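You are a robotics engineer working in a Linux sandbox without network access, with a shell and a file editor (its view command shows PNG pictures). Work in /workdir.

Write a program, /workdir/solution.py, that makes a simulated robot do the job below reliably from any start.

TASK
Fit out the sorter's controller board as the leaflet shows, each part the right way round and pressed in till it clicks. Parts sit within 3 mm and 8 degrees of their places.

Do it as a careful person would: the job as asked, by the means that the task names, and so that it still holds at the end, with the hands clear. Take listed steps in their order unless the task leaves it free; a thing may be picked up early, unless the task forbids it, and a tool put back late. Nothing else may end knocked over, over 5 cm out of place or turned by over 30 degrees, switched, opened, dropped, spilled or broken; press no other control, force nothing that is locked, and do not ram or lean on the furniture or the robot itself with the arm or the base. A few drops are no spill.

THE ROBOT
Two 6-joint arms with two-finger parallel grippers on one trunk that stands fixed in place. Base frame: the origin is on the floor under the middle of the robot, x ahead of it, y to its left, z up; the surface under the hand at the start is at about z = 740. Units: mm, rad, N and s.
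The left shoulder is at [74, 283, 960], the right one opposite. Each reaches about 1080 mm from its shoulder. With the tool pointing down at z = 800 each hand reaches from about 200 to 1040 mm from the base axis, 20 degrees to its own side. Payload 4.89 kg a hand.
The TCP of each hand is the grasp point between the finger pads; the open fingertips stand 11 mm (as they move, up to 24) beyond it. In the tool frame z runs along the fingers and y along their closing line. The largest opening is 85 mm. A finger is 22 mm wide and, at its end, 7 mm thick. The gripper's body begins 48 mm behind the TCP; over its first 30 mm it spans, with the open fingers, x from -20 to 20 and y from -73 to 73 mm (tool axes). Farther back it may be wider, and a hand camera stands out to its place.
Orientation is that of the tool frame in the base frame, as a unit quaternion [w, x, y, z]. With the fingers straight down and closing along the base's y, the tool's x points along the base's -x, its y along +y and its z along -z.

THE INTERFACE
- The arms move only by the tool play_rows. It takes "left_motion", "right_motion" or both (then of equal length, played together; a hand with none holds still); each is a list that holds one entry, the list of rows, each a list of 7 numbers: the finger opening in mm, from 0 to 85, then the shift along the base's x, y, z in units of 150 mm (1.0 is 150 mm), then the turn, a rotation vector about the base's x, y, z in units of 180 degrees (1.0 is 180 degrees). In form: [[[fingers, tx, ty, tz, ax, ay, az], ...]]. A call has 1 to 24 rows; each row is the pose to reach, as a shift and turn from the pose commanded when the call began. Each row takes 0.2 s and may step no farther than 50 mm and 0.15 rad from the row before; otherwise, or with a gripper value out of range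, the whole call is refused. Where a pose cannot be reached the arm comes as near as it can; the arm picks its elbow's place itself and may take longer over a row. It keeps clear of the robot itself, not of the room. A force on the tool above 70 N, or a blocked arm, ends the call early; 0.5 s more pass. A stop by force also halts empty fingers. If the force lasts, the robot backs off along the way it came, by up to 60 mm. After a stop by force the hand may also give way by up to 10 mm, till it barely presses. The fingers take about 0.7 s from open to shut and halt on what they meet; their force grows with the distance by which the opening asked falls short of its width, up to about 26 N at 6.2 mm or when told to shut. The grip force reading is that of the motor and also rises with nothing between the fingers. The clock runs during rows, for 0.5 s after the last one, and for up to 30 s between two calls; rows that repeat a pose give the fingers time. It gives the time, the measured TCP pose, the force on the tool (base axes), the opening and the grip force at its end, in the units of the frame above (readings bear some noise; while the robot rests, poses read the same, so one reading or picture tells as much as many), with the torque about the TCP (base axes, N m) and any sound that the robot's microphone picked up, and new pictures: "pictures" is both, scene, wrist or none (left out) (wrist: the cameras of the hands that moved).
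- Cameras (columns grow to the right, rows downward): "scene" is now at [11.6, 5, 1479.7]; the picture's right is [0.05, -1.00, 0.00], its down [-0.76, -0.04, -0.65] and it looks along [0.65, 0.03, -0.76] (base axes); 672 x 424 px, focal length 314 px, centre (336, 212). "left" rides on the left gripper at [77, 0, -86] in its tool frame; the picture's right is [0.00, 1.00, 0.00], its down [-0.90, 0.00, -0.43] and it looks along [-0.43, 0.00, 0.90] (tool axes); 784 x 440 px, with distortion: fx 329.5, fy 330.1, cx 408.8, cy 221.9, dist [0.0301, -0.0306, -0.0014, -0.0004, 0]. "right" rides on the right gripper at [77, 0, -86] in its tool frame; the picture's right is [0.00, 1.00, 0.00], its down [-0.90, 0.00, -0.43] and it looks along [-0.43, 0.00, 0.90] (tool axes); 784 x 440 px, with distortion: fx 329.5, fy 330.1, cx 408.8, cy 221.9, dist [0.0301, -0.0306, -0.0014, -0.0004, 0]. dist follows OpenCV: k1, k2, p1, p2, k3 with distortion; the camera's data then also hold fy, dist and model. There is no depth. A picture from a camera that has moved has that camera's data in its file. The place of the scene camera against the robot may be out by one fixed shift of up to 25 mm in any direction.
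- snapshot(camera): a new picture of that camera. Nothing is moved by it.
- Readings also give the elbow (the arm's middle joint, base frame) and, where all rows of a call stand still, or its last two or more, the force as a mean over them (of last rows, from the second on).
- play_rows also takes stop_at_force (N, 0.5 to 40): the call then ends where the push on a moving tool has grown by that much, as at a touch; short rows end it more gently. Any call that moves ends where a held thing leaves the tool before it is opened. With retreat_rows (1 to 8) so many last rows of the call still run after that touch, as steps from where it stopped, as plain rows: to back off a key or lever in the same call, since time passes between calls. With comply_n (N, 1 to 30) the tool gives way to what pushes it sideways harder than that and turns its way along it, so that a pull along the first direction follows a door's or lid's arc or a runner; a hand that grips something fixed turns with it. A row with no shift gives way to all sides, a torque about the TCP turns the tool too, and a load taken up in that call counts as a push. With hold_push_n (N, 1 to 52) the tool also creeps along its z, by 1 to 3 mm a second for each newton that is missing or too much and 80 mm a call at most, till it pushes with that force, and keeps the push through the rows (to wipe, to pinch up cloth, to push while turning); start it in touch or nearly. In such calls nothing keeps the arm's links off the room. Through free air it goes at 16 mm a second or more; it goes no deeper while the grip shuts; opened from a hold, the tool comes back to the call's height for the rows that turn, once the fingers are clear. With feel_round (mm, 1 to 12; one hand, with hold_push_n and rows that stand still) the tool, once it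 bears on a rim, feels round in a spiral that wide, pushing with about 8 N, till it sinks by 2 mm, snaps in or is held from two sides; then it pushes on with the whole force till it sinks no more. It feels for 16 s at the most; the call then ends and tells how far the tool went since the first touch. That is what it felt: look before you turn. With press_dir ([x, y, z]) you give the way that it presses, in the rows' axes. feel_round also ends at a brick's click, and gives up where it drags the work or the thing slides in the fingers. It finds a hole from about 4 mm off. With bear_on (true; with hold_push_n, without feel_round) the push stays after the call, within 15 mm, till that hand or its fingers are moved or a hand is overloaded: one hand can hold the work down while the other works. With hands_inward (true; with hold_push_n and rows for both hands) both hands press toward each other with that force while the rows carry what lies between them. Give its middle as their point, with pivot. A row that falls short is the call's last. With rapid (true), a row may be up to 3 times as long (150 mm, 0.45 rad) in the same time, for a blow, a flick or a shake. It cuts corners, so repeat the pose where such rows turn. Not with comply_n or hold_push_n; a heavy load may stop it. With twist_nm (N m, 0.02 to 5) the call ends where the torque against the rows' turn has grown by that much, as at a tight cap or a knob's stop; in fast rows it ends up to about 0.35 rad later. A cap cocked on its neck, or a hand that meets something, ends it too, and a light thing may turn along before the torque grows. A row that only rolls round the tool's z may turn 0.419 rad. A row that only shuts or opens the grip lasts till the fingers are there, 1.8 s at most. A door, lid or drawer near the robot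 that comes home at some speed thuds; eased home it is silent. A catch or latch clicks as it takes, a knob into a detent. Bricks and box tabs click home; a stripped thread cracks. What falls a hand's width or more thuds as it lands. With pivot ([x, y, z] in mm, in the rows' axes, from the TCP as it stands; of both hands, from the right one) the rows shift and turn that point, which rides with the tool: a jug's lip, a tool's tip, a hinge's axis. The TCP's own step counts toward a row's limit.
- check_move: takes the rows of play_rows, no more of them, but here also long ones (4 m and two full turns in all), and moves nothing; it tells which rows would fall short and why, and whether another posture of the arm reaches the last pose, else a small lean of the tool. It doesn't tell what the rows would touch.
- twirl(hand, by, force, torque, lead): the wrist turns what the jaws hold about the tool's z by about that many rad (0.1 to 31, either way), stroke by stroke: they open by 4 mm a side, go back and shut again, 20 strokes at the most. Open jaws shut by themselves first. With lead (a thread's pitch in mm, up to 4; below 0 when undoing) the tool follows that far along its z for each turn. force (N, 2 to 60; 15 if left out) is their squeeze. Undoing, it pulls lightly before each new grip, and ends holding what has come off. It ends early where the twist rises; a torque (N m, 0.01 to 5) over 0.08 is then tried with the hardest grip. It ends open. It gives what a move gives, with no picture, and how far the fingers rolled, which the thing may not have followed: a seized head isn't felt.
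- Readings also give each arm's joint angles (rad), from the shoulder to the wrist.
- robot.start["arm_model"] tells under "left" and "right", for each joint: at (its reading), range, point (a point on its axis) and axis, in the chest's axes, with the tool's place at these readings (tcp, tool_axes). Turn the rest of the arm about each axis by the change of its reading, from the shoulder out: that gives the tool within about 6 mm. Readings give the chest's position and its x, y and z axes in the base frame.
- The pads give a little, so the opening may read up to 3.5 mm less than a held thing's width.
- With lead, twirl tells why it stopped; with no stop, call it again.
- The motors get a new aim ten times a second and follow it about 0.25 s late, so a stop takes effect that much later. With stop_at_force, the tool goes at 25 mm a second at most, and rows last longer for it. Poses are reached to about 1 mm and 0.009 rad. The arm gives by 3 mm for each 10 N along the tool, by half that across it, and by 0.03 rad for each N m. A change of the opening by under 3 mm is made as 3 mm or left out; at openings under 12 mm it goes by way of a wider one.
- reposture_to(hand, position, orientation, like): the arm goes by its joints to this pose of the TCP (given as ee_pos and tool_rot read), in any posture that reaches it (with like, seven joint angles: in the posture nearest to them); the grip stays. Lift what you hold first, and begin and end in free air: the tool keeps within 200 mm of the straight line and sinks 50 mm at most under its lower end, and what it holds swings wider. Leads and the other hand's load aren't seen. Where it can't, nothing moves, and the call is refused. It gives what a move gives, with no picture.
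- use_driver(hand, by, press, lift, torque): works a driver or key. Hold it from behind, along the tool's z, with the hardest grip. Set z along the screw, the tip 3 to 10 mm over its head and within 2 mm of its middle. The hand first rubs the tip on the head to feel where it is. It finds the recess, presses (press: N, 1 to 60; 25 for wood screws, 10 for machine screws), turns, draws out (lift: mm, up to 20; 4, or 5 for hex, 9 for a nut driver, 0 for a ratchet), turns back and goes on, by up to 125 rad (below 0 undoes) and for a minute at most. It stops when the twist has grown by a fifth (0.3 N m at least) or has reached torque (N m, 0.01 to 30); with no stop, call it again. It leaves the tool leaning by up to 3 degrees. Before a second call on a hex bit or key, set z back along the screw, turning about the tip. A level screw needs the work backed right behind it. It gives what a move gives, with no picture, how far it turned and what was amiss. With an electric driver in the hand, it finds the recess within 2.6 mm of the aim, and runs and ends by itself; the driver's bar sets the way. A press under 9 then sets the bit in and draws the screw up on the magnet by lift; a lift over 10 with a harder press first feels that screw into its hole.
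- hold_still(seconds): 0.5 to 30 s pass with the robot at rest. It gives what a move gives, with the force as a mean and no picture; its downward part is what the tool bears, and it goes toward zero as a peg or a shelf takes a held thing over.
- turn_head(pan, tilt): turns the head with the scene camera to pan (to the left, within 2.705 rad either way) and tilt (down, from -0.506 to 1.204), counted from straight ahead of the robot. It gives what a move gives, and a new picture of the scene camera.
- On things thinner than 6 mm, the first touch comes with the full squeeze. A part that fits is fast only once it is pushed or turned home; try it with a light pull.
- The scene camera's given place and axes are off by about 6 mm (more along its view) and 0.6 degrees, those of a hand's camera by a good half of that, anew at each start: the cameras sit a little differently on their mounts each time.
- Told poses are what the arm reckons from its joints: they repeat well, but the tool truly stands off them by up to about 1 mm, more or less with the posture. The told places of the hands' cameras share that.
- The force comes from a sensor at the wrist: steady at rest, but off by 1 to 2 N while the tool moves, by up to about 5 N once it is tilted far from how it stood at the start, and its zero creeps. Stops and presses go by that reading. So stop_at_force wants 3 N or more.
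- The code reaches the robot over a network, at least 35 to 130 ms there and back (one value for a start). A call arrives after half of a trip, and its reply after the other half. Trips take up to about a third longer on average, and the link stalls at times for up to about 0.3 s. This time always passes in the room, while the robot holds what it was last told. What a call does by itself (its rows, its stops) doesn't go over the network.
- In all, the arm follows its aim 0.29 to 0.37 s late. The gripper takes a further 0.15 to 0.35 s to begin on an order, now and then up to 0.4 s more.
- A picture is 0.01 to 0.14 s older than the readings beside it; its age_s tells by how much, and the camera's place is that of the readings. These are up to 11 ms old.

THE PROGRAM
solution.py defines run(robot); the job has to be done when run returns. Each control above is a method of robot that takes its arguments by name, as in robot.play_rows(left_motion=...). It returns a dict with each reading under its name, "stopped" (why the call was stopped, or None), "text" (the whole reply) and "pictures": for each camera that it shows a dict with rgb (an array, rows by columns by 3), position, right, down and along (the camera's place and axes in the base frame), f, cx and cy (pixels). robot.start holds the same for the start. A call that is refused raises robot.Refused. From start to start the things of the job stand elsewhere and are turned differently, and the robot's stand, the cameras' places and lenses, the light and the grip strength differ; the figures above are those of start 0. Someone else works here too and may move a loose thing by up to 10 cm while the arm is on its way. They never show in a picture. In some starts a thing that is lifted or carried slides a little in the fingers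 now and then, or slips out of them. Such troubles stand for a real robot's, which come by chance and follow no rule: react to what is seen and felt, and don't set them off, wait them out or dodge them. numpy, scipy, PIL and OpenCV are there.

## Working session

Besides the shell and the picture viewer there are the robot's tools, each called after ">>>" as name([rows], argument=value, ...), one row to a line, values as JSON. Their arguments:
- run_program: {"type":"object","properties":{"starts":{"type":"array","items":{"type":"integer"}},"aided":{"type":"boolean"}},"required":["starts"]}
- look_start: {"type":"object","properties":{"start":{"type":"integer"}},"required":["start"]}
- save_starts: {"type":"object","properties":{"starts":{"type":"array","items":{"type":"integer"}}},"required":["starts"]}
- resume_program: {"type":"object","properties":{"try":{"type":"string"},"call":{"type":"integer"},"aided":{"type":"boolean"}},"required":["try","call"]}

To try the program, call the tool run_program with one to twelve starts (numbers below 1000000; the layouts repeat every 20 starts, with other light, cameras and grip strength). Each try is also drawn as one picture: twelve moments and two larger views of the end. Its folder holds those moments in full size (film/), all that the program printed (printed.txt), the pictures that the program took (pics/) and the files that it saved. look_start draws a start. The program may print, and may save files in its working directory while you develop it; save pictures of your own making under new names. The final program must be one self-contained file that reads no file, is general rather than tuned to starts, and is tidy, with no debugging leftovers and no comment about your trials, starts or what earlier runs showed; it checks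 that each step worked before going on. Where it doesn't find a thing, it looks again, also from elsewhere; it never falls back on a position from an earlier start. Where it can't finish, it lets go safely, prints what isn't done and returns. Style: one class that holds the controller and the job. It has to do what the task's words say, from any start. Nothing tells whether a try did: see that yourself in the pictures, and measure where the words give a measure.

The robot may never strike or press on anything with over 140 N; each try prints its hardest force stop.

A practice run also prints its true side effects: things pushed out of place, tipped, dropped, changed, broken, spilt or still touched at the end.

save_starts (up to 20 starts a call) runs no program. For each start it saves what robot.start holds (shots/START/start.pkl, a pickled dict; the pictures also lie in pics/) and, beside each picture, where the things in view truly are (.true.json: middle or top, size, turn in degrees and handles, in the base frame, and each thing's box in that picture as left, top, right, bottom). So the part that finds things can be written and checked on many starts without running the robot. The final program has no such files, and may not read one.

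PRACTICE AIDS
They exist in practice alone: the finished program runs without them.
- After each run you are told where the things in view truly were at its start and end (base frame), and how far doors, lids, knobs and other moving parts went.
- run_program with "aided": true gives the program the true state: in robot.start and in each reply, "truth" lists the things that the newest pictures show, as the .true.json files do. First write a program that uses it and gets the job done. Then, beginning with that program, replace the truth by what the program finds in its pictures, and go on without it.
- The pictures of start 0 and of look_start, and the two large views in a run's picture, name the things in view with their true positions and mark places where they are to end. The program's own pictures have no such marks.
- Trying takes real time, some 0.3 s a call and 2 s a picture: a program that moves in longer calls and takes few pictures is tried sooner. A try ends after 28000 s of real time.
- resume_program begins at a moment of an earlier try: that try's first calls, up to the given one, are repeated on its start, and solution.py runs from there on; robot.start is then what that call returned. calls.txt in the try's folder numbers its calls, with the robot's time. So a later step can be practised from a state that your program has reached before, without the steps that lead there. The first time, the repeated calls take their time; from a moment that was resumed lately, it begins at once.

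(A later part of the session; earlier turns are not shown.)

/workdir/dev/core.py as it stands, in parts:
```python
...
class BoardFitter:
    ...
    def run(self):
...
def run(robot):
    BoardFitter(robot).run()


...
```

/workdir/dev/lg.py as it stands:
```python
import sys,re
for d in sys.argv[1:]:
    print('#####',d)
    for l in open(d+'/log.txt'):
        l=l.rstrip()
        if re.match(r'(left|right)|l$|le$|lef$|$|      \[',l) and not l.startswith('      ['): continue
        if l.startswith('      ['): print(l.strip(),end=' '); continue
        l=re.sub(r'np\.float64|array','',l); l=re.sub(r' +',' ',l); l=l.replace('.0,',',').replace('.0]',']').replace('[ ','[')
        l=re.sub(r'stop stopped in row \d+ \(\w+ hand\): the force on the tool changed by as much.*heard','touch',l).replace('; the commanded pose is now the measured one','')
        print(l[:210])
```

>>> run_program(starts=[40,42,45,46,47,55,56,57,41,43,44,52])

```text
start 40: the program ran to its end; ended at 1019 s after 397 calls; force stops 0; side effects: none; picture: runs/013_start40/film.png
truly, at the start (base frame, mm): blue relay middle [547.0, 346.0, 758.0], turned 166.0 degrees; orange relay middle [786.0, 277.0, 758.0], turned 162.0 degrees; blue relay middle [772.0, -264.0, 758.0], turned 72.0 degrees; orange relay middle [726.0, 211.0, 758.0], turned -107.0 degrees; yellow fuse middle [780.0, 142.0, 750.0], turned 133.0 degrees; red fuse middle [535.0, -262.0, 750.0], turned -121.0 degrees; purple fuse middle [683.0, -133.0, 750.0], turned 165.0 degrees; red driver board middle [768.0, 426.0, 752.0], turned -169.0 degrees; red driver board middle [697.0, -221.0, 758.0], turned 95.0 degrees; processor board middle [617.0, -131.0, 757.0], turned 110.0 degrees; display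 board middle [655.0, 265.0, 759.0], turned -90.0 degrees; short terminal plug middle [540.0, 398.0, 754.0], turned -60.0 degrees; long terminal plug middle [530.0, -216.0, 754.0], turned -116.0 degrees; short terminal plug middle [525.0, -94.0, 754.0], turned 152.0 degrees; medium terminal plug middle [621.0, 218.0, 754.0], turned 22.0 degrees; black buzzer middle [743.0, -97.0, 758.0], turned 5.0 degrees
truly, at the end (base frame, mm): blue relay middle [698.0, 80.0, 778.0], turned -90.0 degrees; orange relay middle [698.0, 38.0, 778.0], turned -90.0 degrees; blue relay middle [698.0, 164.0, 778.0], turned -90.0 degrees; orange relay middle [698.0, 122.0, 778.0], turned -90.0 degrees; yellow fuse middle [706.0, -50.0, 774.0], turned -90.0 degrees; red fuse middle [674.0, -50.0, 774.0], turned -90.0 degrees; purple fuse middle [642.0, -50.0, 774.0], turned -90.0 degrees; red driver board middle [648.0, -12.0, 776.0], turned -90.0 degrees; red driver board middle [648.0, 30.0, 776.0], turned -90.0 degrees; processor board middle [648.0, 151.0, 772.0], turned -90.0 degrees; display board middle [648.0, 82.0, 772.0], turned -90.0 degrees; short terminal plug middle [596.0, 74.0, 774.0], turned -90.0 degrees; long terminal plug middle [596.0, 120.0, 775.0], turned -90.0 degrees; short terminal plug middle [596.0, 164.0, 774.0], turned -90.0 degrees; medium terminal plug middle [596.0, 30.0, 774.0], turned -90.0 degrees; black buzzer middle [698.0, -6.0, 773.0], turned -136.0 degrees
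All parts are fitted.

start 42: the program ran to its end; ended at 1277 s after 492 calls; force stops 0; side effects: none; picture: runs/013_start42/film.png
truly, at the start (base frame, mm): blue relay middle [551.0, 423.0, 752.0], turned -87.0 degrees; orange relay middle [603.0, 374.0, 758.0], turned -165.0 degrees; blue relay middle [767.0, -237.0, 758.0], turned 127.0 degrees; orange relay middle [758.0, 98.0, 758.0], turned -99.0 degrees; yellow fuse middle [627.0, 359.0, 750.0], turned -78.0 degrees; red fuse middle [553.0, -276.0, 750.0], turned 10.0 degrees; purple fuse middle [750.0, -146.0, 750.0], turned 37.0 degrees; red driver board middle [629.0, 447.0, 750.0], turned 167.0 degrees; red driver board middle [747.0, -316.0, 750.0], turned 60.0 degrees; processor board middle [655.0, -140.0, 760.0], turned -90.0 degrees; display board middle [655.0, 265.0, 759.0], turned -90.0 degrees; short terminal plug middle [565.0, 496.0, 746.0], turned 138.0 degrees; long terminal plug middle [529.0, -141.0, 754.0], turned 63.0 degrees; short terminal plug middle [808.0, -321.0, 746.0], turned 48.0 degrees; medium terminal plug middle [600.0, 220.0, 754.0], turned -3.0 degrees; black buzzer middle [700.0, -100.0, 758.0], turned 123.0 degrees
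truly, at the end (base frame, mm): blue relay middle [698.0, 164.0, 778.0], turned -90.0 degrees; orange relay middle [698.0, 122.0, 778.0], turned -90.0 degrees; blue relay middle [698.0, 80.0, 778.0], turned -90.0 degrees; orange relay middle [698.0, 38.0, 778.0], turned -91.0 degrees; yellow fuse middle [706.0, -51.0, 774.0], turned -90.0 degrees; red fuse middle [674.0, -50.0, 774.0], turned -90.0 degrees; purple fuse middle [642.0, -50.0, 774.0], turned -90.0 degrees; red driver board middle [648.0, 30.0, 776.0], turned -90.0 degrees; red driver board middle [648.0, -12.0, 776.0], turned -90.0 degrees; processor board middle [648.0, 150.0, 772.0], turned -90.0 degrees; display board middle [648.0, 82.0, 771.0], turned -90.0 degrees; short terminal plug middle [596.0, 164.0, 775.0], turned -90.0 degrees; long terminal plug middle [596.0, 120.0, 775.0], turned -90.0 degrees; short terminal plug middle [596.0, 73.0, 775.0], turned -90.0 degrees; medium terminal plug middle [596.0, 30.0, 774.0], turned -90.0 degrees; black buzzer middle [698.0, -6.0, 773.0], turned 61.0 degrees
Setback: the display slipped out of the fingers.
Setback: the display slipped out of the fingers.
Setback: the yellow fuse slipped out of the fingers.
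Setback: the red fuse slipped out of the fingers.
Setback: the fingers did not get the medium plug as planned.
All parts are fitted.

start 45: the program ran to its end; ended at 1499 s after 550 calls; force stops 0; side effects: none; picture: runs/013_start45/film.png
truly, at the start (base frame, mm): blue relay middle [566.0, 240.0, 758.0], turned 153.0 degrees; orange relay middle [694.0, 348.0, 758.0], turned -17.0 degrees; blue relay middle [643.0, -238.0, 758.0], turned 57.0 degrees; orange relay middle [713.0, 88.0, 758.0], turned 89.0 degrees; yellow fuse middle [606.0, 248.0, 750.0], turned 50.0 degrees; red fuse middle [544.0, -390.0, 745.0], turned 36.0 degrees; purple fuse middle [619.0, -193.0, 763.0], turned 37.0 degrees; red driver board middle [700.0, 220.0, 758.0], turned 95.0 degrees; red driver board middle [698.0, -270.0, 758.0], turned -96.0 degrees; processor board middle [570.0, -166.0, 757.0], turned 90.0 degrees; display board middle [593.0, 178.0, 757.0], turned -12.0 degrees; short terminal plug middle [507.0, 319.0, 754.0], turned -61.0 degrees; long terminal plug middle [741.0, -200.0, 754.0], turned -33.0 degrees; short terminal plug middle [740.0, -326.0, 754.0], turned -164.0 degrees; medium terminal plug middle [530.0, 195.0, 762.0], turned 0.0 degrees; black buzzer middle [708.0, -181.0, 757.0], turned -89.0 degrees
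truly, at the end (base frame, mm): blue relay middle [648.0, 30.0, 778.0], turned -90.0 degrees; orange relay middle [648.0, 72.0, 778.0], turned -90.0 degrees; blue relay middle [648.0, 114.0, 778.0], turned -90.0 degrees; orange relay middle [648.0, -12.0, 778.0], turned -90.0 degrees; yellow fuse middle [656.0, -100.0, 774.0], turned -90.0 degrees; red fuse middle [504.0, -116.0, 754.0], turned -162.0 degrees; purple fuse middle [592.0, -100.0, 774.0], turned 90.0 degrees; red driver board middle [598.0, -62.0, 776.0], turned -90.0 degrees; red driver board middle [598.0, -20.0, 776.0], turned -90.0 degrees; processor board middle [518.0, 164.0, 760.0], turned 134.0 degrees; display board middle [598.0, 32.0, 771.0], turned -90.0 degrees; short terminal plug middle [546.0, 24.0, 774.0], turned -90.0 degrees; long terminal plug middle [546.0, 70.0, 774.0], turned -90.0 degrees; short terminal plug middle [546.0, 114.0, 774.0], turned -90.0 degrees; medium terminal plug middle [546.0, -20.0, 775.0], turned -90.0 degrees; black buzzer middle [648.0, -56.0, 773.0], turned -163.0 degrees
Setback: the display slipped out of the fingers.
Setback: the processor slipped out of the fingers.
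Setback: no processor was found.
Setback: no processor was found.
Setback: no processor was found.
Setback: no processor was found.
Setback: no processor was found.
Setback: no processor was found.
Setback: no processor was found.
Setback: no processor was found.
Setback: no processor was found.
Setback: no processor was found.
Setback: no processor was found.
Setback: the fingers did not get the red fuse as planned.
Setback: something is in the way at the red fuse.
Setback: something is in the way at the red fuse.
Setback: something is in the way at the red fuse.
Setback: something is in the way at the red fuse.
Setback: the fingers did not get the red fuse as planned.
Setback: the fingers did not get the red fuse as planned.
Setback: the fingers did not get the red fuse as planned.
Setback: the fingers did not get the red fuse as planned.
Setback: the red fuse slipped out of the fingers.
Setback: the short plug slipped out of the fingers.
Not fitted: processor, red fuse

start 46: the program ran to its end; ended at 1287 s after 470 calls; force stops 0; side effects: none; picture: runs/013_start46/film.png
truly, at the start (base frame, mm): blue relay middle [840.0, 129.0, 758.0], turned -18.0 degrees; orange relay middle [776.0, 362.0, 755.0], turned 165.0 degrees; blue relay middle [691.0, -341.0, 756.0], turned 27.0 degrees; orange relay middle [809.0, 190.0, 758.0], turned 120.0 degrees; yellow fuse middle [748.0, 309.0, 750.0], turned -15.0 degrees; red fuse middle [593.0, -379.0, 746.0], turned 101.0 degrees; purple fuse middle [630.0, -175.0, 762.0], turned -90.0 degrees; red driver board middle [607.0, 322.0, 758.0], turned 37.0 degrees; red driver board middle [863.0, -346.0, 750.0], turned 174.0 degrees; processor board middle [705.0, -189.0, 760.0], turned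 -90.0 degrees; display board middle [705.0, 215.0, 759.0], turned -90.0 degrees; short terminal plug middle [658.0, 361.0, 746.0], turned -111.0 degrees; long terminal plug middle [838.0, -215.0, 754.0], turned 166.0 degrees; short terminal plug middle [817.0, -63.0, 754.0], turned 137.0 degrees; medium terminal plug middle [664.0, 195.0, 754.0], turned -93.0 degrees; black buzzer middle [739.0, -165.0, 758.0], turned 0.0 degrees
truly, at the end (base frame, mm): blue relay middle [748.0, 30.0, 778.0], turned -89.0 degrees; orange relay middle [748.0, 72.0, 778.0], turned -90.0 degrees; blue relay middle [748.0, 114.0, 778.0], turned -90.0 degrees; orange relay middle [748.0, -12.0, 778.0], turned -90.0 degrees; yellow fuse middle [756.0, -100.0, 774.0], turned -90.0 degrees; red fuse middle [724.0, -100.0, 774.0], turned -90.0 degrees; purple fuse middle [692.0, -100.0, 774.0], turned -90.0 degrees; red driver board middle [698.0, -20.0, 776.0], turned -90.0 degrees; red driver board middle [699.0, -62.0, 776.0], turned -90.0 degrees; processor board middle [698.0, 101.0, 772.0], turned -90.0 degrees; display board middle [698.0, 32.0, 772.0], turned -90.0 degrees; short terminal plug middle [646.0, 24.0, 774.0], turned -90.0 degrees; long terminal plug middle [646.0, 70.0, 774.0], turned -90.0 degrees; short terminal plug middle [646.0, 114.0, 775.0], turned -90.0 degrees; medium terminal plug middle [646.0, -20.0, 774.0], turned -89.0 degrees; black buzzer middle [748.0, -56.0, 773.0], turned -90.0 degrees
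Setback: the blue relay lies badly in the fingers.
Setback: the orange relay has moved.
Setback: the fingers did not get the yellow fuse as planned.
Setback: the fingers did not get the yellow fuse as planned.
Setback: the yellow fuse has moved.
All parts are fitted.

start 47: the program ran to its end; ended at 1784 s after 656 calls; force stops 0; side effects: none; picture: runs/013_start47/film.png
truly, at the start (base frame, mm): blue relay middle [581.0, 234.0, 758.0], turned -106.0 degrees; orange relay middle [642.0, 343.0, 750.0], turned 30.0 degrees; blue relay middle [808.0, -363.0, 758.0], turned -164.0 degrees; orange relay middle [766.0, 98.0, 758.0], turned -178.0 degrees; yellow fuse middle [606.0, 283.0, 750.0], turned -5.0 degrees; red fuse middle [518.0, -365.0, 747.0], turned 16.0 degrees; purple fuse middle [596.0, -204.0, 750.0], turned -174.0 degrees; red driver board middle [673.0, 217.0, 758.0], turned -38.0 degrees; red driver board middle [756.0, -356.0, 758.0], turned -3.0 degrees; processor board middle [655.0, -239.0, 760.0], turned -90.0 degrees; display board middle [655.0, 165.0, 759.0], turned -90.0 degrees; short terminal plug middle [779.0, 141.0, 754.0], turned -9.0 degrees; long terminal plug middle [769.0, -91.0, 754.0], turned -61.0 degrees; short terminal plug middle [798.0, -144.0, 754.0], turned 160.0 degrees; medium terminal plug middle [580.0, 145.0, 762.0], turned 0.0 degrees; black buzzer middle [730.0, -225.0, 761.0], turned -90.0 degrees
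truly, at the end (base frame, mm): blue relay middle [698.0, -20.0, 779.0], turned -91.0 degrees; orange relay middle [698.0, 22.0, 778.0], turned -90.0 degrees; blue relay middle [698.0, 64.0, 778.0], turned -90.0 degrees; orange relay middle [698.0, -62.0, 778.0], turned -90.0 degrees; yellow fuse middle [706.0, -150.0, 774.0], turned -90.0 degrees; red fuse middle [674.0, -150.0, 774.0], turned -90.0 degrees; purple fuse middle [642.0, -150.0, 774.0], turned 90.0 degrees; red driver board middle [648.0, -112.0, 776.0], turned -90.0 degrees; red driver board middle [648.0, -70.0, 776.0], turned -90.0 degrees; processor board middle [648.0, 51.0, 772.0], turned -90.0 degrees; display board middle [384.0, 31.0, 749.0], turned 180.0 degrees; short terminal plug middle [596.0, -26.0, 774.0], turned -90.0 degrees; long terminal plug middle [596.0, 20.0, 775.0], turned -90.0 degrees; short terminal plug middle [596.0, 64.0, 774.0], turned -90.0 degrees; medium terminal plug middle [596.0, -70.0, 774.0], turned -90.0 degrees; black buzzer middle [698.0, -106.0, 773.0], turned -177.0 degrees
Setback: the display slipped out of the fingers.
Setback: the driver slipped out of the fingers.
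Setback: the red fuse has moved.
Setback: the purple fuse slipped out of the fingers.
Setback: the purple fuse has moved.
Setback: the purple fuse has moved.
Not fitted: display

start 55: the program ran to its end; ended at 1259 s after 478 calls; force stops 0; side effects: none; picture: runs/013_start55/film.png
truly, at the start (base frame, mm): blue relay middle [496.0, 313.0, 758.0], turned 60.0 degrees; orange relay middle [501.0, 244.0, 758.0], turned 77.0 degrees; blue relay middle [511.0, -339.0, 755.0], turned 83.0 degrees; orange relay middle [720.0, 99.0, 758.0], turned 35.0 degrees; yellow fuse middle [730.0, 256.0, 750.0], turned -117.0 degrees; red fuse middle [573.0, -303.0, 750.0], turned -19.0 degrees; purple fuse middle [553.0, -184.0, 750.0], turned 3.0 degrees; red driver board middle [550.0, 295.0, 758.0], turned 101.0 degrees; red driver board middle [720.0, -370.0, 753.0], turned -13.0 degrees; processor board middle [605.0, -190.0, 760.0], turned -90.0 degrees; display board middle [652.0, 213.0, 757.0], turned 162.0 degrees; short terminal plug middle [605.0, 357.0, 750.0], turned -7.0 degrees; long terminal plug middle [770.0, -317.0, 753.0], turned -15.0 degrees; short terminal plug middle [549.0, -275.0, 754.0], turned -3.0 degrees; medium terminal plug middle [530.0, 195.0, 762.0], turned 0.0 degrees; black buzzer middle [555.0, -154.0, 758.0], turned 38.0 degrees
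truly, at the end (base frame, mm): blue relay middle [648.0, 30.0, 778.0], turned -90.0 degrees; orange relay middle [648.0, -12.0, 778.0], turned -90.0 degrees; blue relay middle [648.0, 114.0, 778.0], turned -90.0 degrees; orange relay middle [648.0, 72.0, 778.0], turned -90.0 degrees; yellow fuse middle [656.0, -99.0, 774.0], turned -90.0 degrees; red fuse middle [624.0, -100.0, 774.0], turned -90.0 degrees; purple fuse middle [592.0, -100.0, 774.0], turned -90.0 degrees; red driver board middle [598.0, -20.0, 776.0], turned -90.0 degrees; red driver board middle [598.0, -62.0, 776.0], turned -90.0 degrees; processor board middle [598.0, 100.0, 772.0], turned -90.0 degrees; display board middle [598.0, 32.0, 771.0], turned -90.0 degrees; short terminal plug middle [546.0, 24.0, 774.0], turned -90.0 degrees; long terminal plug middle [546.0, 70.0, 775.0], turned -90.0 degrees; short terminal plug middle [546.0, 114.0, 774.0], turned -90.0 degrees; medium terminal plug middle [546.0, -20.0, 775.0], turned -90.0 degrees; black buzzer middle [648.0, -56.0, 773.0], turned -45.0 degrees
Setback: the short plug has moved.
Setback: the short plug lies badly in the fingers.
All parts are fitted.

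start 56: the program ran to its end; ended at 1796 s after 679 calls; force stops 0; side effects: none; picture: runs/013_start56/film.png
truly, at the start (base frame, mm): blue relay middle [752.0, 332.0, 758.0], turned 19.0 degrees; orange relay middle [605.0, 413.0, 753.0], turned -15.0 degrees; blue relay middle [742.0, -22.0, 758.0], turned 67.0 degrees; orange relay middle [652.0, 231.0, 758.0], turned -10.0 degrees; yellow fuse middle [495.0, 250.0, 750.0], turned 169.0 degrees; red fuse middle [406.0, -288.0, 742.0], turned 140.0 degrees; purple fuse middle [530.0, -125.0, 762.0], turned -90.0 degrees; red driver board middle [562.0, 354.0, 758.0], turned 26.0 degrees; red driver board middle [712.0, -227.0, 758.0], turned -22.0 degrees; processor board middle [605.0, -140.0, 760.0], turned -90.0 degrees; display board middle [605.0, 265.0, 759.0], turned -90.0 degrees; short terminal plug middle [597.0, 333.0, 754.0], turned 98.0 degrees; long terminal plug middle [726.0, -80.0, 754.0], turned 98.0 degrees; short terminal plug middle [651.0, -189.0, 754.0], turned -1.0 degrees; medium terminal plug middle [530.0, 245.0, 762.0], turned 0.0 degrees; black buzzer middle [558.0, -132.0, 758.0], turned -143.0 degrees
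truly, at the end (base frame, mm): blue relay middle [648.0, 80.0, 778.0], turned -90.0 degrees; orange relay middle [648.0, 122.0, 778.0], turned -90.0 degrees; blue relay middle [648.0, 164.0, 778.0], turned -90.0 degrees; orange relay middle [648.0, 39.0, 778.0], turned -90.0 degrees; yellow fuse middle [656.0, -50.0, 774.0], turned -90.0 degrees; red fuse middle [624.0, -50.0, 774.0], turned -90.0 degrees; purple fuse middle [592.0, -50.0, 774.0], turned -90.0 degrees; red driver board middle [598.0, 30.0, 776.0], turned -90.0 degrees; red driver board middle [598.0, -12.0, 776.0], turned -90.0 degrees; processor board middle [598.0, 150.0, 772.0], turned -90.0 degrees; display board middle [334.0, -9.0, 749.0], turned -1.0 degrees; short terminal plug middle [546.0, 164.0, 775.0], turned -90.0 degrees; long terminal plug middle [546.0, 120.0, 775.0], turned -90.0 degrees; short terminal plug middle [546.0, 74.0, 774.0], turned -90.0 degrees; medium terminal plug middle [546.0, 30.0, 775.0], turned -90.0 degrees; black buzzer middle [648.0, -6.0, 773.0], turned 123.0 degrees
Setback: the display slipped out of the fingers.
Setback: the processor slipped out of the fingers.
Setback: the driver slipped out of the fingers.
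Setback: the driver slipped out of the fingers.
Setback: the short plug slipped out of the fingers.
Not fitted: display

start 57: the program ran to its end; ended at 1247 s after 466 calls; force stops 0; side effects: none; picture: runs/013_start57/film.png
truly, at the start (base frame, mm): blue relay middle [604.0, 275.0, 758.0], turned 111.0 degrees; orange relay middle [534.0, 220.0, 758.0], turned 177.0 degrees; blue relay middle [707.0, -258.0, 758.0], turned 158.0 degrees; orange relay middle [722.0, 56.0, 758.0], turned 179.0 degrees; yellow fuse middle [500.0, 337.0, 750.0], turned -30.0 degrees; red fuse middle [824.0, -259.0, 742.0], turned -94.0 degrees; purple fuse middle [637.0, -201.0, 750.0], turned 124.0 degrees; red driver board middle [596.0, 411.0, 750.0], turned -179.0 degrees; red driver board middle [719.0, -206.0, 758.0], turned 156.0 degrees; processor board middle [605.0, -190.0, 760.0], turned -90.0 degrees; display board middle [605.0, 215.0, 759.0], turned -90.0 degrees; short terminal plug middle [550.0, 361.0, 749.0], turned -107.0 degrees; long terminal plug middle [775.0, -323.0, 751.0], turned 1.0 degrees; short terminal plug middle [468.0, -318.0, 752.0], turned -128.0 degrees; medium terminal plug middle [552.0, 167.0, 754.0], turned 165.0 degrees; black buzzer middle [686.0, -152.0, 758.0], turned 166.0 degrees
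truly, at the end (base frame, mm): blue relay middle [648.0, 30.0, 778.0], turned -90.0 degrees; orange relay middle [648.0, -12.0, 778.0], turned -90.0 degrees; blue relay middle [648.0, 114.0, 778.0], turned -90.0 degrees; orange relay middle [648.0, 72.0, 778.0], turned -90.0 degrees; yellow fuse middle [426.0, 14.0, 742.0], turned 143.0 degrees; red fuse middle [623.0, -101.0, 772.0], turned 87.0 degrees; purple fuse middle [592.0, -100.0, 774.0], turned -90.0 degrees; red driver board middle [598.0, -62.0, 776.0], turned -90.0 degrees; red driver board middle [598.0, -20.0, 776.0], turned -90.0 degrees; processor board middle [598.0, 100.0, 772.0], turned -90.0 degrees; display board middle [598.0, 32.0, 771.0], turned -90.0 degrees; short terminal plug middle [546.0, 24.0, 774.0], turned -90.0 degrees; long terminal plug middle [546.0, 70.0, 774.0], turned -90.0 degrees; short terminal plug middle [546.0, 114.0, 775.0], turned -90.0 degrees; medium terminal plug middle [546.0, -20.0, 774.0], turned -90.0 degrees; black buzzer middle [648.0, -56.0, 773.0], turned 3.0 degrees
Setback: the red fuse has moved.
Setback: the red fuse cannot be pressed in as it is held.
All parts are fitted.

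start 41: the program ran to its end; ended at 1322 s after 495 calls; force stops 0; side effects: none; picture: runs/013_start41/film.png
truly, at the start (base frame, mm): blue relay middle [651.0, 364.0, 754.0], turned 87.0 degrees; orange relay middle [553.0, 236.0, 758.0], turned 76.0 degrees; blue relay middle [488.0, -267.0, 758.0], turned -14.0 degrees; orange relay middle [709.0, 110.0, 758.0], turned 51.0 degrees; yellow fuse middle [636.0, 259.0, 750.0], turned 121.0 degrees; red fuse middle [737.0, -82.0, 750.0], turned 43.0 degrees; purple fuse middle [542.0, -199.0, 750.0], turned 18.0 degrees; red driver board middle [714.0, 305.0, 758.0], turned -61.0 degrees; red driver board middle [745.0, -231.0, 758.0], turned 25.0 degrees; processor board middle [605.0, -190.0, 760.0], turned -90.0 degrees; display board middle [605.0, 215.0, 759.0], turned -90.0 degrees; short terminal plug middle [604.0, 279.0, 754.0], turned 107.0 degrees; long terminal plug middle [531.0, -268.0, 754.0], turned 28.0 degrees; short terminal plug middle [568.0, -335.0, 752.0], turned 37.0 degrees; medium terminal plug middle [534.0, 165.0, 754.0], turned 171.0 degrees; black buzzer middle [706.0, -187.0, 758.0], turned -167.0 degrees
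truly, at the end (base frame, mm): blue relay middle [648.0, 30.0, 778.0], turned -91.0 degrees; orange relay middle [648.0, 72.0, 778.0], turned -90.0 degrees; blue relay middle [648.0, 114.0, 778.0], turned -90.0 degrees; orange relay middle [648.0, -13.0, 778.0], turned -91.0 degrees; yellow fuse middle [656.0, -100.0, 774.0], turned -90.0 degrees; red fuse middle [624.0, -100.0, 774.0], turned -90.0 degrees; purple fuse middle [592.0, -101.0, 774.0], turned -90.0 degrees; red driver board middle [598.0, -62.0, 776.0], turned -90.0 degrees; red driver board middle [598.0, -20.0, 776.0], turned -90.0 degrees; processor board middle [598.0, 100.0, 772.0], turned -90.0 degrees; display board middle [598.0, 32.0, 771.0], turned -90.0 degrees; short terminal plug middle [546.0, 24.0, 774.0], turned -90.0 degrees; long terminal plug middle [546.0, 70.0, 775.0], turned -90.0 degrees; medium terminal plug middle [546.0, -20.0, 775.0], turned -90.0 degrees; black buzzer middle [648.0, -57.0, 773.0], turned 108.0 degrees; white knob middle [546.0, -82.0, 779.0], turned 45.0 degrees
Setback: the driver slipped out of the fingers.
Setback: the blue relay slipped out of the fingers.
Setback: the red fuse slipped out of the fingers.
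Setback: the long plug slipped out of the fingers.
All parts are fitted.

start 43: the program ran to its end; ended at 1540 s after 572 calls; force stops 0; side effects: none; picture: runs/013_start43/film.png
truly, at the start (base frame, mm): blue relay middle [730.0, 280.0, 758.0], turned -151.0 degrees; orange relay middle [509.0, 399.0, 758.0], turned -174.0 degrees; blue relay middle [489.0, -122.0, 758.0], turned -52.0 degrees; orange relay middle [719.0, 215.0, 758.0], turned 139.0 degrees; yellow fuse middle [556.0, 443.0, 750.0], turned 73.0 degrees; red fuse middle [716.0, -189.0, 750.0], turned -118.0 degrees; purple fuse middle [530.0, -75.0, 762.0], turned -90.0 degrees; red driver board middle [751.0, 463.0, 751.0], turned -179.0 degrees; red driver board middle [654.0, -188.0, 758.0], turned 179.0 degrees; processor board middle [605.0, -90.0, 760.0], turned -90.0 degrees; display board middle [605.0, 315.0, 759.0], turned -90.0 degrees; short terminal plug middle [682.0, 388.0, 754.0], turned -90.0 degrees; long terminal plug middle [752.0, 42.0, 754.0], turned -101.0 degrees; short terminal plug middle [698.0, -242.0, 750.0], turned 113.0 degrees; medium terminal plug middle [562.0, 295.0, 754.0], turned -140.0 degrees; black buzzer middle [707.0, -77.0, 758.0], turned -143.0 degrees
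truly, at the end (base frame, mm): blue relay middle [648.0, 214.0, 778.0], turned -90.0 degrees; orange relay middle [648.0, 88.0, 778.0], turned -90.0 degrees; blue relay middle [648.0, 130.0, 778.0], turned -90.0 degrees; orange relay middle [648.0, 172.0, 778.0], turned -91.0 degrees; yellow fuse middle [656.0, 0.0, 774.0], turned -90.0 degrees; red fuse middle [624.0, 0.0, 774.0], turned -90.0 degrees; purple fuse middle [592.0, 0.0, 774.0], turned -90.0 degrees; red driver board middle [598.0, 38.0, 776.0], turned -90.0 degrees; red driver board middle [598.0, 80.0, 776.0], turned -90.0 degrees; processor board middle [598.0, 201.0, 772.0], turned -90.0 degrees; display board middle [598.0, 132.0, 771.0], turned -90.0 degrees; short terminal plug middle [546.0, 124.0, 774.0], turned -90.0 degrees; long terminal plug middle [546.0, 170.0, 774.0], turned -90.0 degrees; short terminal plug middle [546.0, 214.0, 775.0], turned -90.0 degrees; medium terminal plug middle [546.0, 80.0, 775.0], turned -90.0 degrees; black buzzer middle [648.0, 44.0, 773.0], turned 169.0 degrees
Setback: the knob slipped out of the fingers.
Setback: the knob slipped out of the fingers.
Setback: the fingers did not get the knob as planned.
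Setback: the knob cannot be pressed in as it is held.
Setback: the knob has moved.
Setback: the fingers did not get the knob as planned.
Setback: a place to look at is out of reach.
Setback: the knob has moved.
Setback: the knob cannot be pressed in as it is held.
Setback: the knob has moved.
Setback: the knob has moved.
Setback: the knob has moved.
Setback: the buzzer slipped out of the fingers.
Not fitted: knob

start 44: the program ran to its end; ended at 1605 s after 571 calls; force stops 0; side effects: none; picture: runs/013_start44/film.png
truly, at the start (base frame, mm): blue relay middle [653.0, 473.0, 750.0], turned -138.0 degrees; orange relay middle [592.0, 474.0, 750.0], turned 36.0 degrees; blue relay middle [737.0, -289.0, 754.0], turned -110.0 degrees; orange relay middle [758.0, 206.0, 758.0], turned 134.0 degrees; yellow fuse middle [796.0, 421.0, 750.0], turned -70.0 degrees; red fuse middle [785.0, -34.0, 750.0], turned 94.0 degrees; purple fuse middle [609.0, -58.0, 750.0], turned -93.0 degrees; red driver board middle [579.0, 330.0, 758.0], turned -93.0 degrees; red driver board middle [746.0, -167.0, 758.0], turned -77.0 degrees; processor board middle [655.0, -90.0, 760.0], turned -90.0 degrees; display board middle [643.0, 289.0, 757.0], turned -113.0 degrees; short terminal plug middle [546.0, 303.0, 754.0], turned -137.0 degrees; long terminal plug middle [682.0, -284.0, 749.0], turned -19.0 degrees; short terminal plug middle [609.0, -164.0, 754.0], turned -46.0 degrees; medium terminal plug middle [580.0, 295.0, 762.0], turned 0.0 degrees; black buzzer middle [730.0, -75.0, 761.0], turned -90.0 degrees
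truly, at the end (base frame, mm): blue relay middle [698.0, 214.0, 778.0], turned -90.0 degrees; orange relay middle [698.0, 173.0, 778.0], turned -90.0 degrees; blue relay middle [698.0, 130.0, 778.0], turned -90.0 degrees; orange relay middle [698.0, 88.0, 778.0], turned -90.0 degrees; yellow fuse middle [706.0, 1.0, 774.0], turned -90.0 degrees; red fuse middle [674.0, 0.0, 774.0], turned 90.0 degrees; purple fuse middle [642.0, 0.0, 774.0], turned -90.0 degrees; red driver board middle [648.0, 80.0, 776.0], turned -90.0 degrees; red driver board middle [648.0, 38.0, 776.0], turned -90.0 degrees; processor board middle [648.0, 201.0, 773.0], turned -90.0 degrees; display board middle [648.0, 132.0, 771.0], turned -90.0 degrees; short terminal plug middle [596.0, 124.0, 774.0], turned -90.0 degrees; long terminal plug middle [596.0, 170.0, 775.0], turned -90.0 degrees; short terminal plug middle [596.0, 214.0, 774.0], turned -90.0 degrees; medium terminal plug middle [596.0, 80.0, 775.0], turned -90.0 degrees; black buzzer middle [698.0, 44.0, 773.0], turned 180.0 degrees
Setback: the processor slipped out of the fingers.
Setback: the processor slipped out of the fingers.
Setback: the blue relay slipped out of the fingers.
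Setback: the orange relay slipped out of the fingers.
Setback: the orange relay slipped out of the fingers.
Setback: the red fuse slipped out of the fingers.
Setback: the red fuse lies badly in the fingers.
Setback: the long plug slipped out of the fingers.
All parts are fitted.

start 52: the program ran to its end; ended at 971 s after 389 calls; force stops 0; side effects: none; picture: runs/013_start52/film.png
truly, at the start (base frame, mm): blue relay middle [558.0, 332.0, 750.0], turned 105.0 degrees; orange relay middle [622.0, 261.0, 758.0], turned -44.0 degrees; blue relay middle [812.0, -260.0, 758.0], turned 153.0 degrees; orange relay middle [706.0, 125.0, 760.0], turned -89.0 degrees; yellow fuse middle [680.0, 329.0, 742.0], turned 75.0 degrees; red fuse middle [530.0, -258.0, 750.0], turned -125.0 degrees; purple fuse middle [602.0, -247.0, 750.0], turned -77.0 degrees; red driver board middle [763.0, 324.0, 750.0], turned -140.0 degrees; red driver board middle [801.0, -390.0, 752.0], turned -25.0 degrees; processor board middle [655.0, -239.0, 760.0], turned -90.0 degrees; display board middle [655.0, 165.0, 759.0], turned -90.0 degrees; short terminal plug middle [786.0, 168.0, 754.0], turned -123.0 degrees; long terminal plug middle [706.0, -322.0, 754.0], turned -139.0 degrees; short terminal plug middle [813.0, -311.0, 754.0], turned -161.0 degrees; medium terminal plug middle [592.0, 167.0, 754.0], turned -102.0 degrees; black buzzer middle [730.0, -225.0, 761.0], turned -90.0 degrees
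truly, at the end (base frame, mm): blue relay middle [698.0, 64.0, 778.0], turned -90.0 degrees; orange relay middle [698.0, -62.0, 778.0], turned -90.0 degrees; blue relay middle [698.0, -20.0, 778.0], turned -90.0 degrees; orange relay middle [698.0, 22.0, 778.0], turned -90.0 degrees; yellow fuse middle [706.0, -150.0, 774.0], turned -90.0 degrees; red fuse middle [674.0, -149.0, 774.0], turned -90.0 degrees; purple fuse middle [642.0, -150.0, 774.0], turned -90.0 degrees; red driver board middle [648.0, -70.0, 776.0], turned -90.0 degrees; red driver board middle [648.0, -112.0, 776.0], turned -90.0 degrees; processor board middle [648.0, 51.0, 772.0], turned -90.0 degrees; display board middle [648.0, -18.0, 772.0], turned -90.0 degrees; short terminal plug middle [596.0, 64.0, 774.0], turned -90.0 degrees; long terminal plug middle [596.0, 20.0, 775.0], turned -90.0 degrees; short terminal plug middle [596.0, -26.0, 774.0], turned -90.0 degrees; medium terminal plug middle [596.0, -70.0, 774.0], turned -90.0 degrees; black buzzer middle [698.0, -106.0, 773.0], turned -180.0 degrees
All parts are fitted.
```

```bash
cd /workdir; python - <<'E'
import glob,re
for d in sorted(glob.glob('runs/013_*')):
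    L=open(d+'/log.txt').read().split('\n'); cur='';way='';last=''
    for i,l in enumerate(L):
        if l.startswith('=='): cur=l; stage='start'
        for k in('plan','grasp','held','take','aim','first','push','felt'):
            if l.strip().startswith(k+' '): stage=k if k!='plan' else stage; way=l.split()[1] if k=='plan' else way
        if 'SLIP' in l:
            nxt=[m for m in L[i:i+12] if 'near' in m][:1]
            print(d[-2:],cur[3:],way,'after',stage,l.strip()[5:],'|',re.sub(r'np.float64|\.0| ','',nxt[0])[4:90] if nxt else '')
E
```

```text
41 3 driver t=225 hand after held at [  43. -128.  121.] t 265.6 | [43.-128.7.][]
41 4 blue relay t=402 hand after grasp at [ 171. -139.  105.] t 424.7 | [171.-139.8.][('bluerelay',0.78,[164,-111,15])]
41 9 red fuse t=793 hand after grasp at [ 86. 137.  64.] t 811.8 | [86.137.4.][('redfuse',0.75,[90,140,3])]
41 12 long plug t=1000 hand after held at [-60. -48. 100.] t 1044.5 | [-60.-48.5.][('knob',0.52,[-26,-2,42]),('longplug',0.47,[-39,-67,24])]
42 0 display t=37 press after grasp at [-123.  -78.  105.] t 90.0 | [-123.-78.2.][('mediumplug',0.67,[-160,-44,7])]
42 0 display t=90 lay after grasp at [-151. -133.  105.] t 121.3 | [-151.-133.2.][('display',0.54,[-101,-124,6]),('knob',0.37,[-71,-115,8])]
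42 8 yellow fuse t=624 hand after held at [  45. -130.  105.] t 660.9 | [45.-130.4.][('yellowfuse',0.78,[14,-174,-5])]
42 9 red fuse t=731 hand after grasp at [ -25. -181.  100.] t 767.8 | [-25.-181.4.][('redfuse',0.81,[30,-201,-5])]
43 15 knob t=1070 press after held at [ 92. -49.  87.] t 1109.5 | [92.-49.8.][('knob',0.44,[71,-63,22])]
43 15 knob t=1110 press after grasp at [ 70. -65.  57.] t 1128.5 | [70.-65.8.][('knob',0.44,[68,-63,21])]
43 16 buzzer t=1408 press after grasp at [  18. -190.   93.] t 1433.7 | [18.-190.3.][('knob',0.45,[68,-224,2]),('buzzer',0.44,[11,-188,2])]
44 1 processor t=115 press after grasp at [100. -99. 105.] t 141.5 | [100.-99.2.][]
44 1 processor t=251 press after grasp at [  27. -191.  105.] t 280.4 | [27.-191.2.][]
44 4 blue relay t=477 hand after grasp at [ -96. -143.  105.] t 502.5 | [-96.-143.8.][]
44 7 orange relay t=688 hand after grasp at [ -24. -165.  106.] t 711.0 | [-24.-165.8.][]
44 7 orange relay t=711 hand after grasp at [  14. -195.  105.] t 813.2 | [14.-195.8.][]
44 9 red fuse t=1007 hand after held at [ 68. -40. 105.] t 1048.9 | [68.-40.4.][('redfuse',0.68,[48,-69,18])]
44 12 long plug t=1286 hand after grasp at [248. -46. 104.] t 1312.7 | [248.-46.5.][('longplug',0.77,[245,-38,7])]
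45 0 display t=36 press after held at [-22.   2.  81.] t 100.4 | [-22.2.2.][('display',0.65,[-14,1,32])]
45 1 processor t=149 press after held at [-90.   2.  81.] t 187.9 | [-90.2.2.][('knob',0.41,[-30,-5,42]),('knob',0.28,[-88,-5,31])]
45 9 red fuse t=1023 lay after grasp at [ 116. -188.  105.] t 1047.4 | [194.25.13.][('purplefuse',0.74,[194,25,12])]
45 13 short plug t=1231 hand after held at [  22. -189.  105.] t 1273.1 | [22.-189.5.][]
47 0 display t=38 press after held at [-20. -75. 105.] t 99.8 | [-20.-75.2.][('longplug',0.34,[-65,-55,35])]
47 2 driver t=614 hand after held at [ 28.  -5. 106.] t 660.8 | [28.-5.7.][('driver',0.61,[7,15,24])]
47 10 purple fuse t=1246 hand after held at [109.  -3.  89.] t 1287.1 | [109.-3.4.][('purplefuse',0.82,[96,-25,15])]
56 0 display t=37 press after held at [-21. -24. 105.] t 99.4 | [-21.-24.2.][('display',np.float32(0.29),[-51,-78,24])]
56 1 processor t=506 press after held at [ -27. -115.  142.] t 543.9 | [-27.-115.2.][('yellowfuse',0.32,[-52,-143,5]),('yellowfuse',0.3,[-38,-157,6])]
56 2 driver t=745 hand after held at [ 30. -48. 112.] t 786.0 | [30.-48.7.][('driver',0.66,[-13,-28,24]),('knob',0.25,[-1,-89,21])]
56 3 driver t=857 hand after grasp at [235.  69. 114.] t 879.8 | [235.69.7.][('shortplug',0.75,[249,56,7]),('driver',0.75,[276,84,12])]
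56 13 short plug t=1563 hand after grasp at [  55. -187.  141.] t 1586.0 | [55.-187.5.][]
```

```bash
cd /workdir; cat > dev/seg.py <<'E'
import sys,subprocess,re
out=subprocess.run(['python','/workdir/dev/lg.py',f'/workdir/runs/{sys.argv[1]}'],capture_output=True,text=True).stdout
out=re.sub(r'np\.float32\((.*?)\)',r'\1',out)
segs=re.split(r'(?=== \d+ )',out); idx=sys.argv[2].split(','); a,b=(int(x) for x in sys.argv[3:5]) if len(sys.argv)>3 else (0,99)
for s in [s for s in segs if s.startswith('==') and s.split()[1] in idx][a:b]:
    s=re.sub(r' F \[.*?\]','',s); s=re.sub(r' touch None\n','',s); s=s.replace('-0.','0.').replace('0. ','0 ').replace('(','').replace(')','').replace("'",'')
    print(re.sub(r' +',' ',s),end='')
E
python dev/seg.py 013_start47 0 0 6; python dev/seg.py 013_start56 0 1 6
```

```text
== 0 display t=38
 near [-205. 10 12.] [display, 0.87, [-205, 9, 12]]
[1] plan press left hold 3.6 gap 39 tips [0 0 2.5] [0 0 -1.] False
 pre 0.86 [0.6 0 0.6]
[2] down arrived True short 0.2 room 2.4
 grasp left width 28.9 / 29.0
 held left display q 0.64 moved [0.3 0 -1.3 -1. 0 -180 ]
[3] stop stopped in row 9 left hand: the held thing left the tool heard None
 SLIP at [-20 -75. 105.] t 99.8
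 !! the display slipped out of the fingers
== 0 display t=100
 near [-20 -75. 2.] [long plug, 0.34, [-65, -55, 35]]
[4] wider []
 near [-421. 51. 3.] [knob, 0.3, [-423, 90, 2], display, 0.27, [-424, 50, 1]]
[5] near [-392. 131. 7.] [buzzer, 0.34, [-431, 136, 1], knob, 0.29, [-428, 117, 5], display, 0.27, [-393, 132, 5]]
[6] near [191. 200 7.] [knob, 0.27, [184, 200, 0]]
[7] survey [display, 0.83, [-18, -161, 3], display, 0.35, [-392, 132, 6]]
 near [-18. -161. 3.] [display, 0.91, [-18, -162, 2]]
[8] plan lay down left hold 3.3 gap 35 tips [-5.8 0 0.3] [0.51 0 0.86] False
 pre 0.78 [0 0.1 0 ]
[9] down arrived True short 0.1 room 6.2
 grasp left width 25.1 / 24.8
== 0 display t=244
 near [-70 -236. 14.] [display, 0.91, [-69, -261, 2]]
[10] plan lay down left hold 3.3 gap 35 tips [5.8 0 0.3] [0.5 0 0.86] False
 pre 0.79 [0.2 0.2 0.1]
[11] down arrived True short 0.3 room 6.7
 grasp left width 25.1 / 24.8
== 0 display t=280
 near [-70 -236. 14.] [display, 0.92, [-70, -261, 2]]
[12] plan lay down left hold 3.0 gap 35 tips [-6.9 0 -4.4] [0.5 0 0.86] False
 pre 0.79 [0.1 0 0.1]
[13] down arrived True short 0.4 room 10.4
 grasp left width 24.8 / 24.1
== 0 display t=315
 near [-70 -241. 14.] [display, 0.91, [-70, -266, 2]]
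[14] plan lay down left hold 2.4 gap 29 tips [0 1.7 -1.2] [0 0.5 0.86] False
 pre 0.77 [0 0.2 0.1]
[15] down arrived True short 0.2 room 7.5
 grasp left width 18.9 / 18.7
== 0 display t=345
 near [-70 -236. 8.] [display, 0.9, [-70, -255, 2]]
[16] plan lay down left hold 2.5 gap 17 tips [0 -1.8 -1.2] [0 0.51 0.86] False
 pre 0.82 [0.1 0 0 ]
[17] down arrived True short 0.3 room 7.8
 grasp left width 6.8 / 6.7
== 0 display t=99
 near [-21. -24. 2.] [display, 0.29, [-51, -78, 24]]
[4] wider [display, 0.29, [-51, -78, 24]]
 near [-422. 52. 3.] [display, 0.3, [-422, 51, 1], knob, 0.29, [-422, 90, 3]]
[5] near [-51. -78. 24.] [display, 0.87, [3, -110, 9], long plug, 0.34, [-13, -55, 34]]
[6] near [3. -110 9.] [display, 0.91, [3, -110, 9], medium plug, 0.29, [-47, -58, 33]]
[7] plan lay down right hold 3.3 gap 35 tips [-5.8 0 0.2] [0.5 0 0.87] False
 pre 0.79 [0.3 0.1 0.2]
[8] down arrived True short 0.2 room 5.9
 grasp right width 25.2 / 24.8
== 0 display t=180
 near [70 -235. 13.] [display, 0.91, [70, -261, 2]]
[9] plan lay down right hold 3.3 gap 35 tips [5.8 0 0.2] [0.5 0 0.87] False
 pre 0.82 [0.2 0.3 0.4]
[10] down arrived True short 0.3 room 6.1
 grasp right width 25.2 / 24.8
== 0 display t=214
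 near [70 -236. 13.] [display, 0.92, [69, -262, 2]]
[11] plan lay down right hold 2.4 gap 17 tips [0 -1.7 -1.1] [0 0.5 0.87] False
 pre 0.83 [0.1 0.3 0.1]
[12] down arrived True short 0.0 room 6.9
 grasp right width 6.8 / 6.7
== 0 display t=244
 near [69. -236. 7.] [display, 0.91, [70, -256, 2]]
[13] plan lay down right hold 2.4 gap 29 tips [0 1.7 -1.1] [0 0.5 0.87] False
 pre 0.79 [0.3 0.4 0.4]
[14] down arrived True short 0.3 room 7.2
 grasp right width 18.8 / 18.7
== 0 display t=278
 near [70 -236. 8.] [display, 0.92, [70, -256, 2]]
[15] plan lay down right hold 3.0 gap 35 tips [-6.9 0 -4.3] [0.5 0 0.87] False
 pre 0.82 [0.1 0 0 ]
[16] down arrived True short 0.3 room 9.9
 grasp right width 24.8 / 24.1
```

```bash
cd /workdir; python dev/seg.py 013_start45 1 0 3; python dev/seg.py 013_start45 9; ls runs/013_start45/pics | wc -l; ls runs/013_start45/pics | sed -n 100,104p
```

```text
== 1 processor t=149
 near [176. -25. 10.] [processor, 0.72, [176, -25, 9]]
[9] plan press right hold 3.7 gap 36 tips [0 0 4.8] [0 0 -1.] False
 pre 0.78 [0.1 0.2 0.2]
[10] down arrived True short 0.1 room 1.9
 grasp right width 26.0 / 26.0
 held right processor q 0.63 moved [0.2 0 0.3 0 0.5 0 ]
[11] stop stopped in row 9 right hand: the held thing left the tool heard None
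 SLIP at [-90 2. 81.] t 187.9
 !! the processor slipped out of the fingers
== 1 processor t=188
 near [-90 2. 2.] [knob, 0.41, [-30, -5, 42], knob, 0.28, [-88, -5, 31]]
[12] wider []
 survey [processor, 0.56, [-154, -77, 12]]
 near [-154. -77. 12.] [yellow fuse, 0.53, [-148, -82, 13], medium plug, 0.46, [-185, -65, 15], long plug, 0.32, [-104, -54, 35]]
[13] wider [processor, 0.62, [-155, -77, 12]]
 survey [processor, 0.55, [-155, -77, 12]]
 near [-155. -77. 12.] [yellow fuse, 0.53, [-147, -81, 13], medium plug, 0.46, [-185, -65, 15], long plug, 0.31, [-104, -55, 35]]
[14] !! no processor was found
== 1 processor t=360
 !! no processor was found
== 9 red fuse t=750
 near [400 -51. -3.] [red fuse, 0.81, [399, -51, -3], knob, 0.28, [417, -31, 2], knob, 0.27, [413, -8, 4]]
[52] plan hand over right hold 2.8 gap 29 tips [0 -3.7 -3.1] [0 0.99 0.13] 4.1, [0., 0., 11.]
 pre 0.88 [0.2 0.3 0.2]
[53] down arrived False short 0.8 room 0.8
 grasp right width 0.0 / 19.0
 !! the fingers did not get the red fuse as planned
== 9 red fuse t=774
 near [399. -51. -3.] [red fuse, 0.58, [392, -45, -5], knob, 0.41, [414, -84, 3], knob, 0.28, [413, -6, 2], knob, 0.27, [418, -33, 2]]
[54] plan hand over right hold 2.6 gap 29 tips [0 -1.3 -3.6] [0 -1. 0.06] 4.1, [0., 0., 11.]
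 pre 0.75 [0.1 0.4 0.3]
[55] down arrived False short 2.1 room 0.7
 !! something is in the way at the red fuse
== 9 red fuse t=790
 near [392. -45. -5.] [red fuse, 0.62, [394, -45, -5], knob, 0.43, [413, -30, 4], knob, 0.42, [420, -84, 4], knob, 0.27, [411, -6, 2]]
[56] plan lay down right hold 3.1 gap 30 tips [0 -2.7 11.3] [0 -1. 0.09] False
 pre 0.81 [0.2 0.3 0.2]
[57] down arrived False short 2.1 room 0.4
 !! something is in the way at the red fuse
== 9 red fuse t=805
 near [394. -45. -5.] [red fuse, 0.63, [396, -45, -6], knob, 0.48, [413, -68, 2], knob, 0.44, [418, -31, 4], knob, 0.28, [412, -7, 3]]
[58] plan shove right hold 0.0 gap 0 tips [3. 0.4 -19.5] [0 -1. 0.07] False
 pre 0.76 [0.1 0 0 ]
[59] shove touch [0.2 0.4 -2. ] [0.1, 1, 0.6]
 shoved [28.6 27.2 0.3] [28.6 26.5 0 ] [0.4, 0.9, 0.8]
== 9 red fuse t=826
 near [421. -20 -6.] [red fuse, 0.64, [424, -23, -5], knob, 0.51, [441, -6, 4], knob, 0.36, [414, -4, 2]]
[60] plan hand over right hold 2.6 gap 29 tips [0 -1.6 -3.6] [0 -1. 0.04] 4.1, [0., 0., 11.]
 pre 0.83 [0.2 0.5 0.3]
[61] down arrived False short 1.8 room 0.6
 !! something is in the way at the red fuse
== 9 red fuse t=841
 near [424. -23. -5.] [red fuse, 0.72, [423, -22, -5], knob, 0.49, [442, -6, 4], knob, 0.35, [415, -3, 2]]
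[62] plan lay down right hold 2.8 gap 30 tips [0 -3.1 15.8] [0 -1. 0.09] False
 pre 0.80 [0.3 0 0 ]
[63] down arrived False short 1.8 room 0.5
 !! something is in the way at the red fuse
== 9 red fuse t=855
 near [423. -22. -5.] [red fuse, 0.74, [424, -22, -5], knob, 0.43, [438, -3, 4]]
[64] plan lay down right hold 2.2 gap 30 tips [0 0 13.1] [0 0.99 0.16] False
 pre 0.83 [0.1 0.5 0.4]
[65] down arrived False short 1.6 room 0.5
 grasp right width 0.0 / 20.0
 !! the fingers did not get the red fuse as planned
== 9 red fuse t=874
 near [424. -22. -5.] [red fuse, 0.71, [423, -20, -5], knob, 0.44, [441, -4, 4], knob, 0.34, [413, 1, 5]]
[66] plan shove right hold 0.0 gap 0 tips [3. 0.3 -23.5] [0 -1. 0.04] False
 pre 0.35 [0 0.1 0 ]
[67] shove touch [0 0.6 0.5] [-1, 1.2, 0.2]
 shoved [22.1 31.5 0.6] [22.3 32. 0 ] [0.5, 1, 0.1]
== 9 red fuse t=893
 near [443. 8. -6.] [red fuse, 0.72, [445, 11, -5], knob, 0.27, [427, 47, 3], knob, 0.25, [415, 13, 5]]
[68] plan hand over right hold 2.2 gap 29 tips [0 -1.6 -3.6] [0 -1. 0.05] 4.1, [0., 0., 11.]
 pre 0.88 [0.2 0.3 0.2]
[69] down arrived False short 1.5 room 0.6
 grasp right width 0.0 / 19.0
 !! the fingers did not get the red fuse as planned
== 9 red fuse t=912
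 near [445. 11. -5.] [red fuse, 0.69, [448, 9, -5], knob, 0.29, [416, 47, 5], knob, 0.29, [416, 13, 5]]
[70] plan lay down right hold 3.2 gap 30 tips [0 -2. 5.4] [0 -1. 0.05] False
 pre 0.87 [0.4 0.5 0.2]
[71] down arrived False short 1.6 room 0.7
 stop stopped in row 1 right hand: the held thing left the tool heard None
 grasp right width 0.0 / 20.0
 !! the fingers did not get the red fuse as planned
== 9 red fuse t=932
 near [448. 9. -5.] [knob, 0.31, [415, 48, 5], knob, 0.29, [415, 13, 5]]
[72] wider [red fuse, 0.68, [450, 4, -5]]
 survey [red fuse, 0.74, [451, 4, -5]]
 near [451. 4. -5.] [red fuse, 0.68, [450, 4, -5], knob, 0.29, [416, 17, 5]]
[73] plan lay down right hold 3.2 gap 30 tips [0 -1.9 0.9] [0 -1. 0.04] False
 pre 0.75 [0 0 0.1]
[74] down arrived False short 1.5 room 0.6
 grasp right width 0.0 / 19.0
 !! the fingers did not get the red fuse as planned
== 9 red fuse t=1023
 near [450 4. -5.] [red fuse, 0.71, [446, 9, -5], knob, 0.33, [416, 18, 5], knob, 0.27, [434, 47, 5]]
[75] plan lay down right hold 3.1 gap 30 tips [0 -2.2 9.9] [0 -1. 0.04] False
 pre 0.86 [0.2 0.2 0.1]
[76] down arrived False short 1.7 room 0.7
 grasp right width 20.0 / 20.0
 stop stopped in row 11 right hand: the held thing left the tool heard thud
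 SLIP at [116. -188. 105.] t 1047.4
 !! the red fuse slipped out of the fingers
598
084_left.png
086_left.json
086_left.png
087_left.json
087_left.png
```

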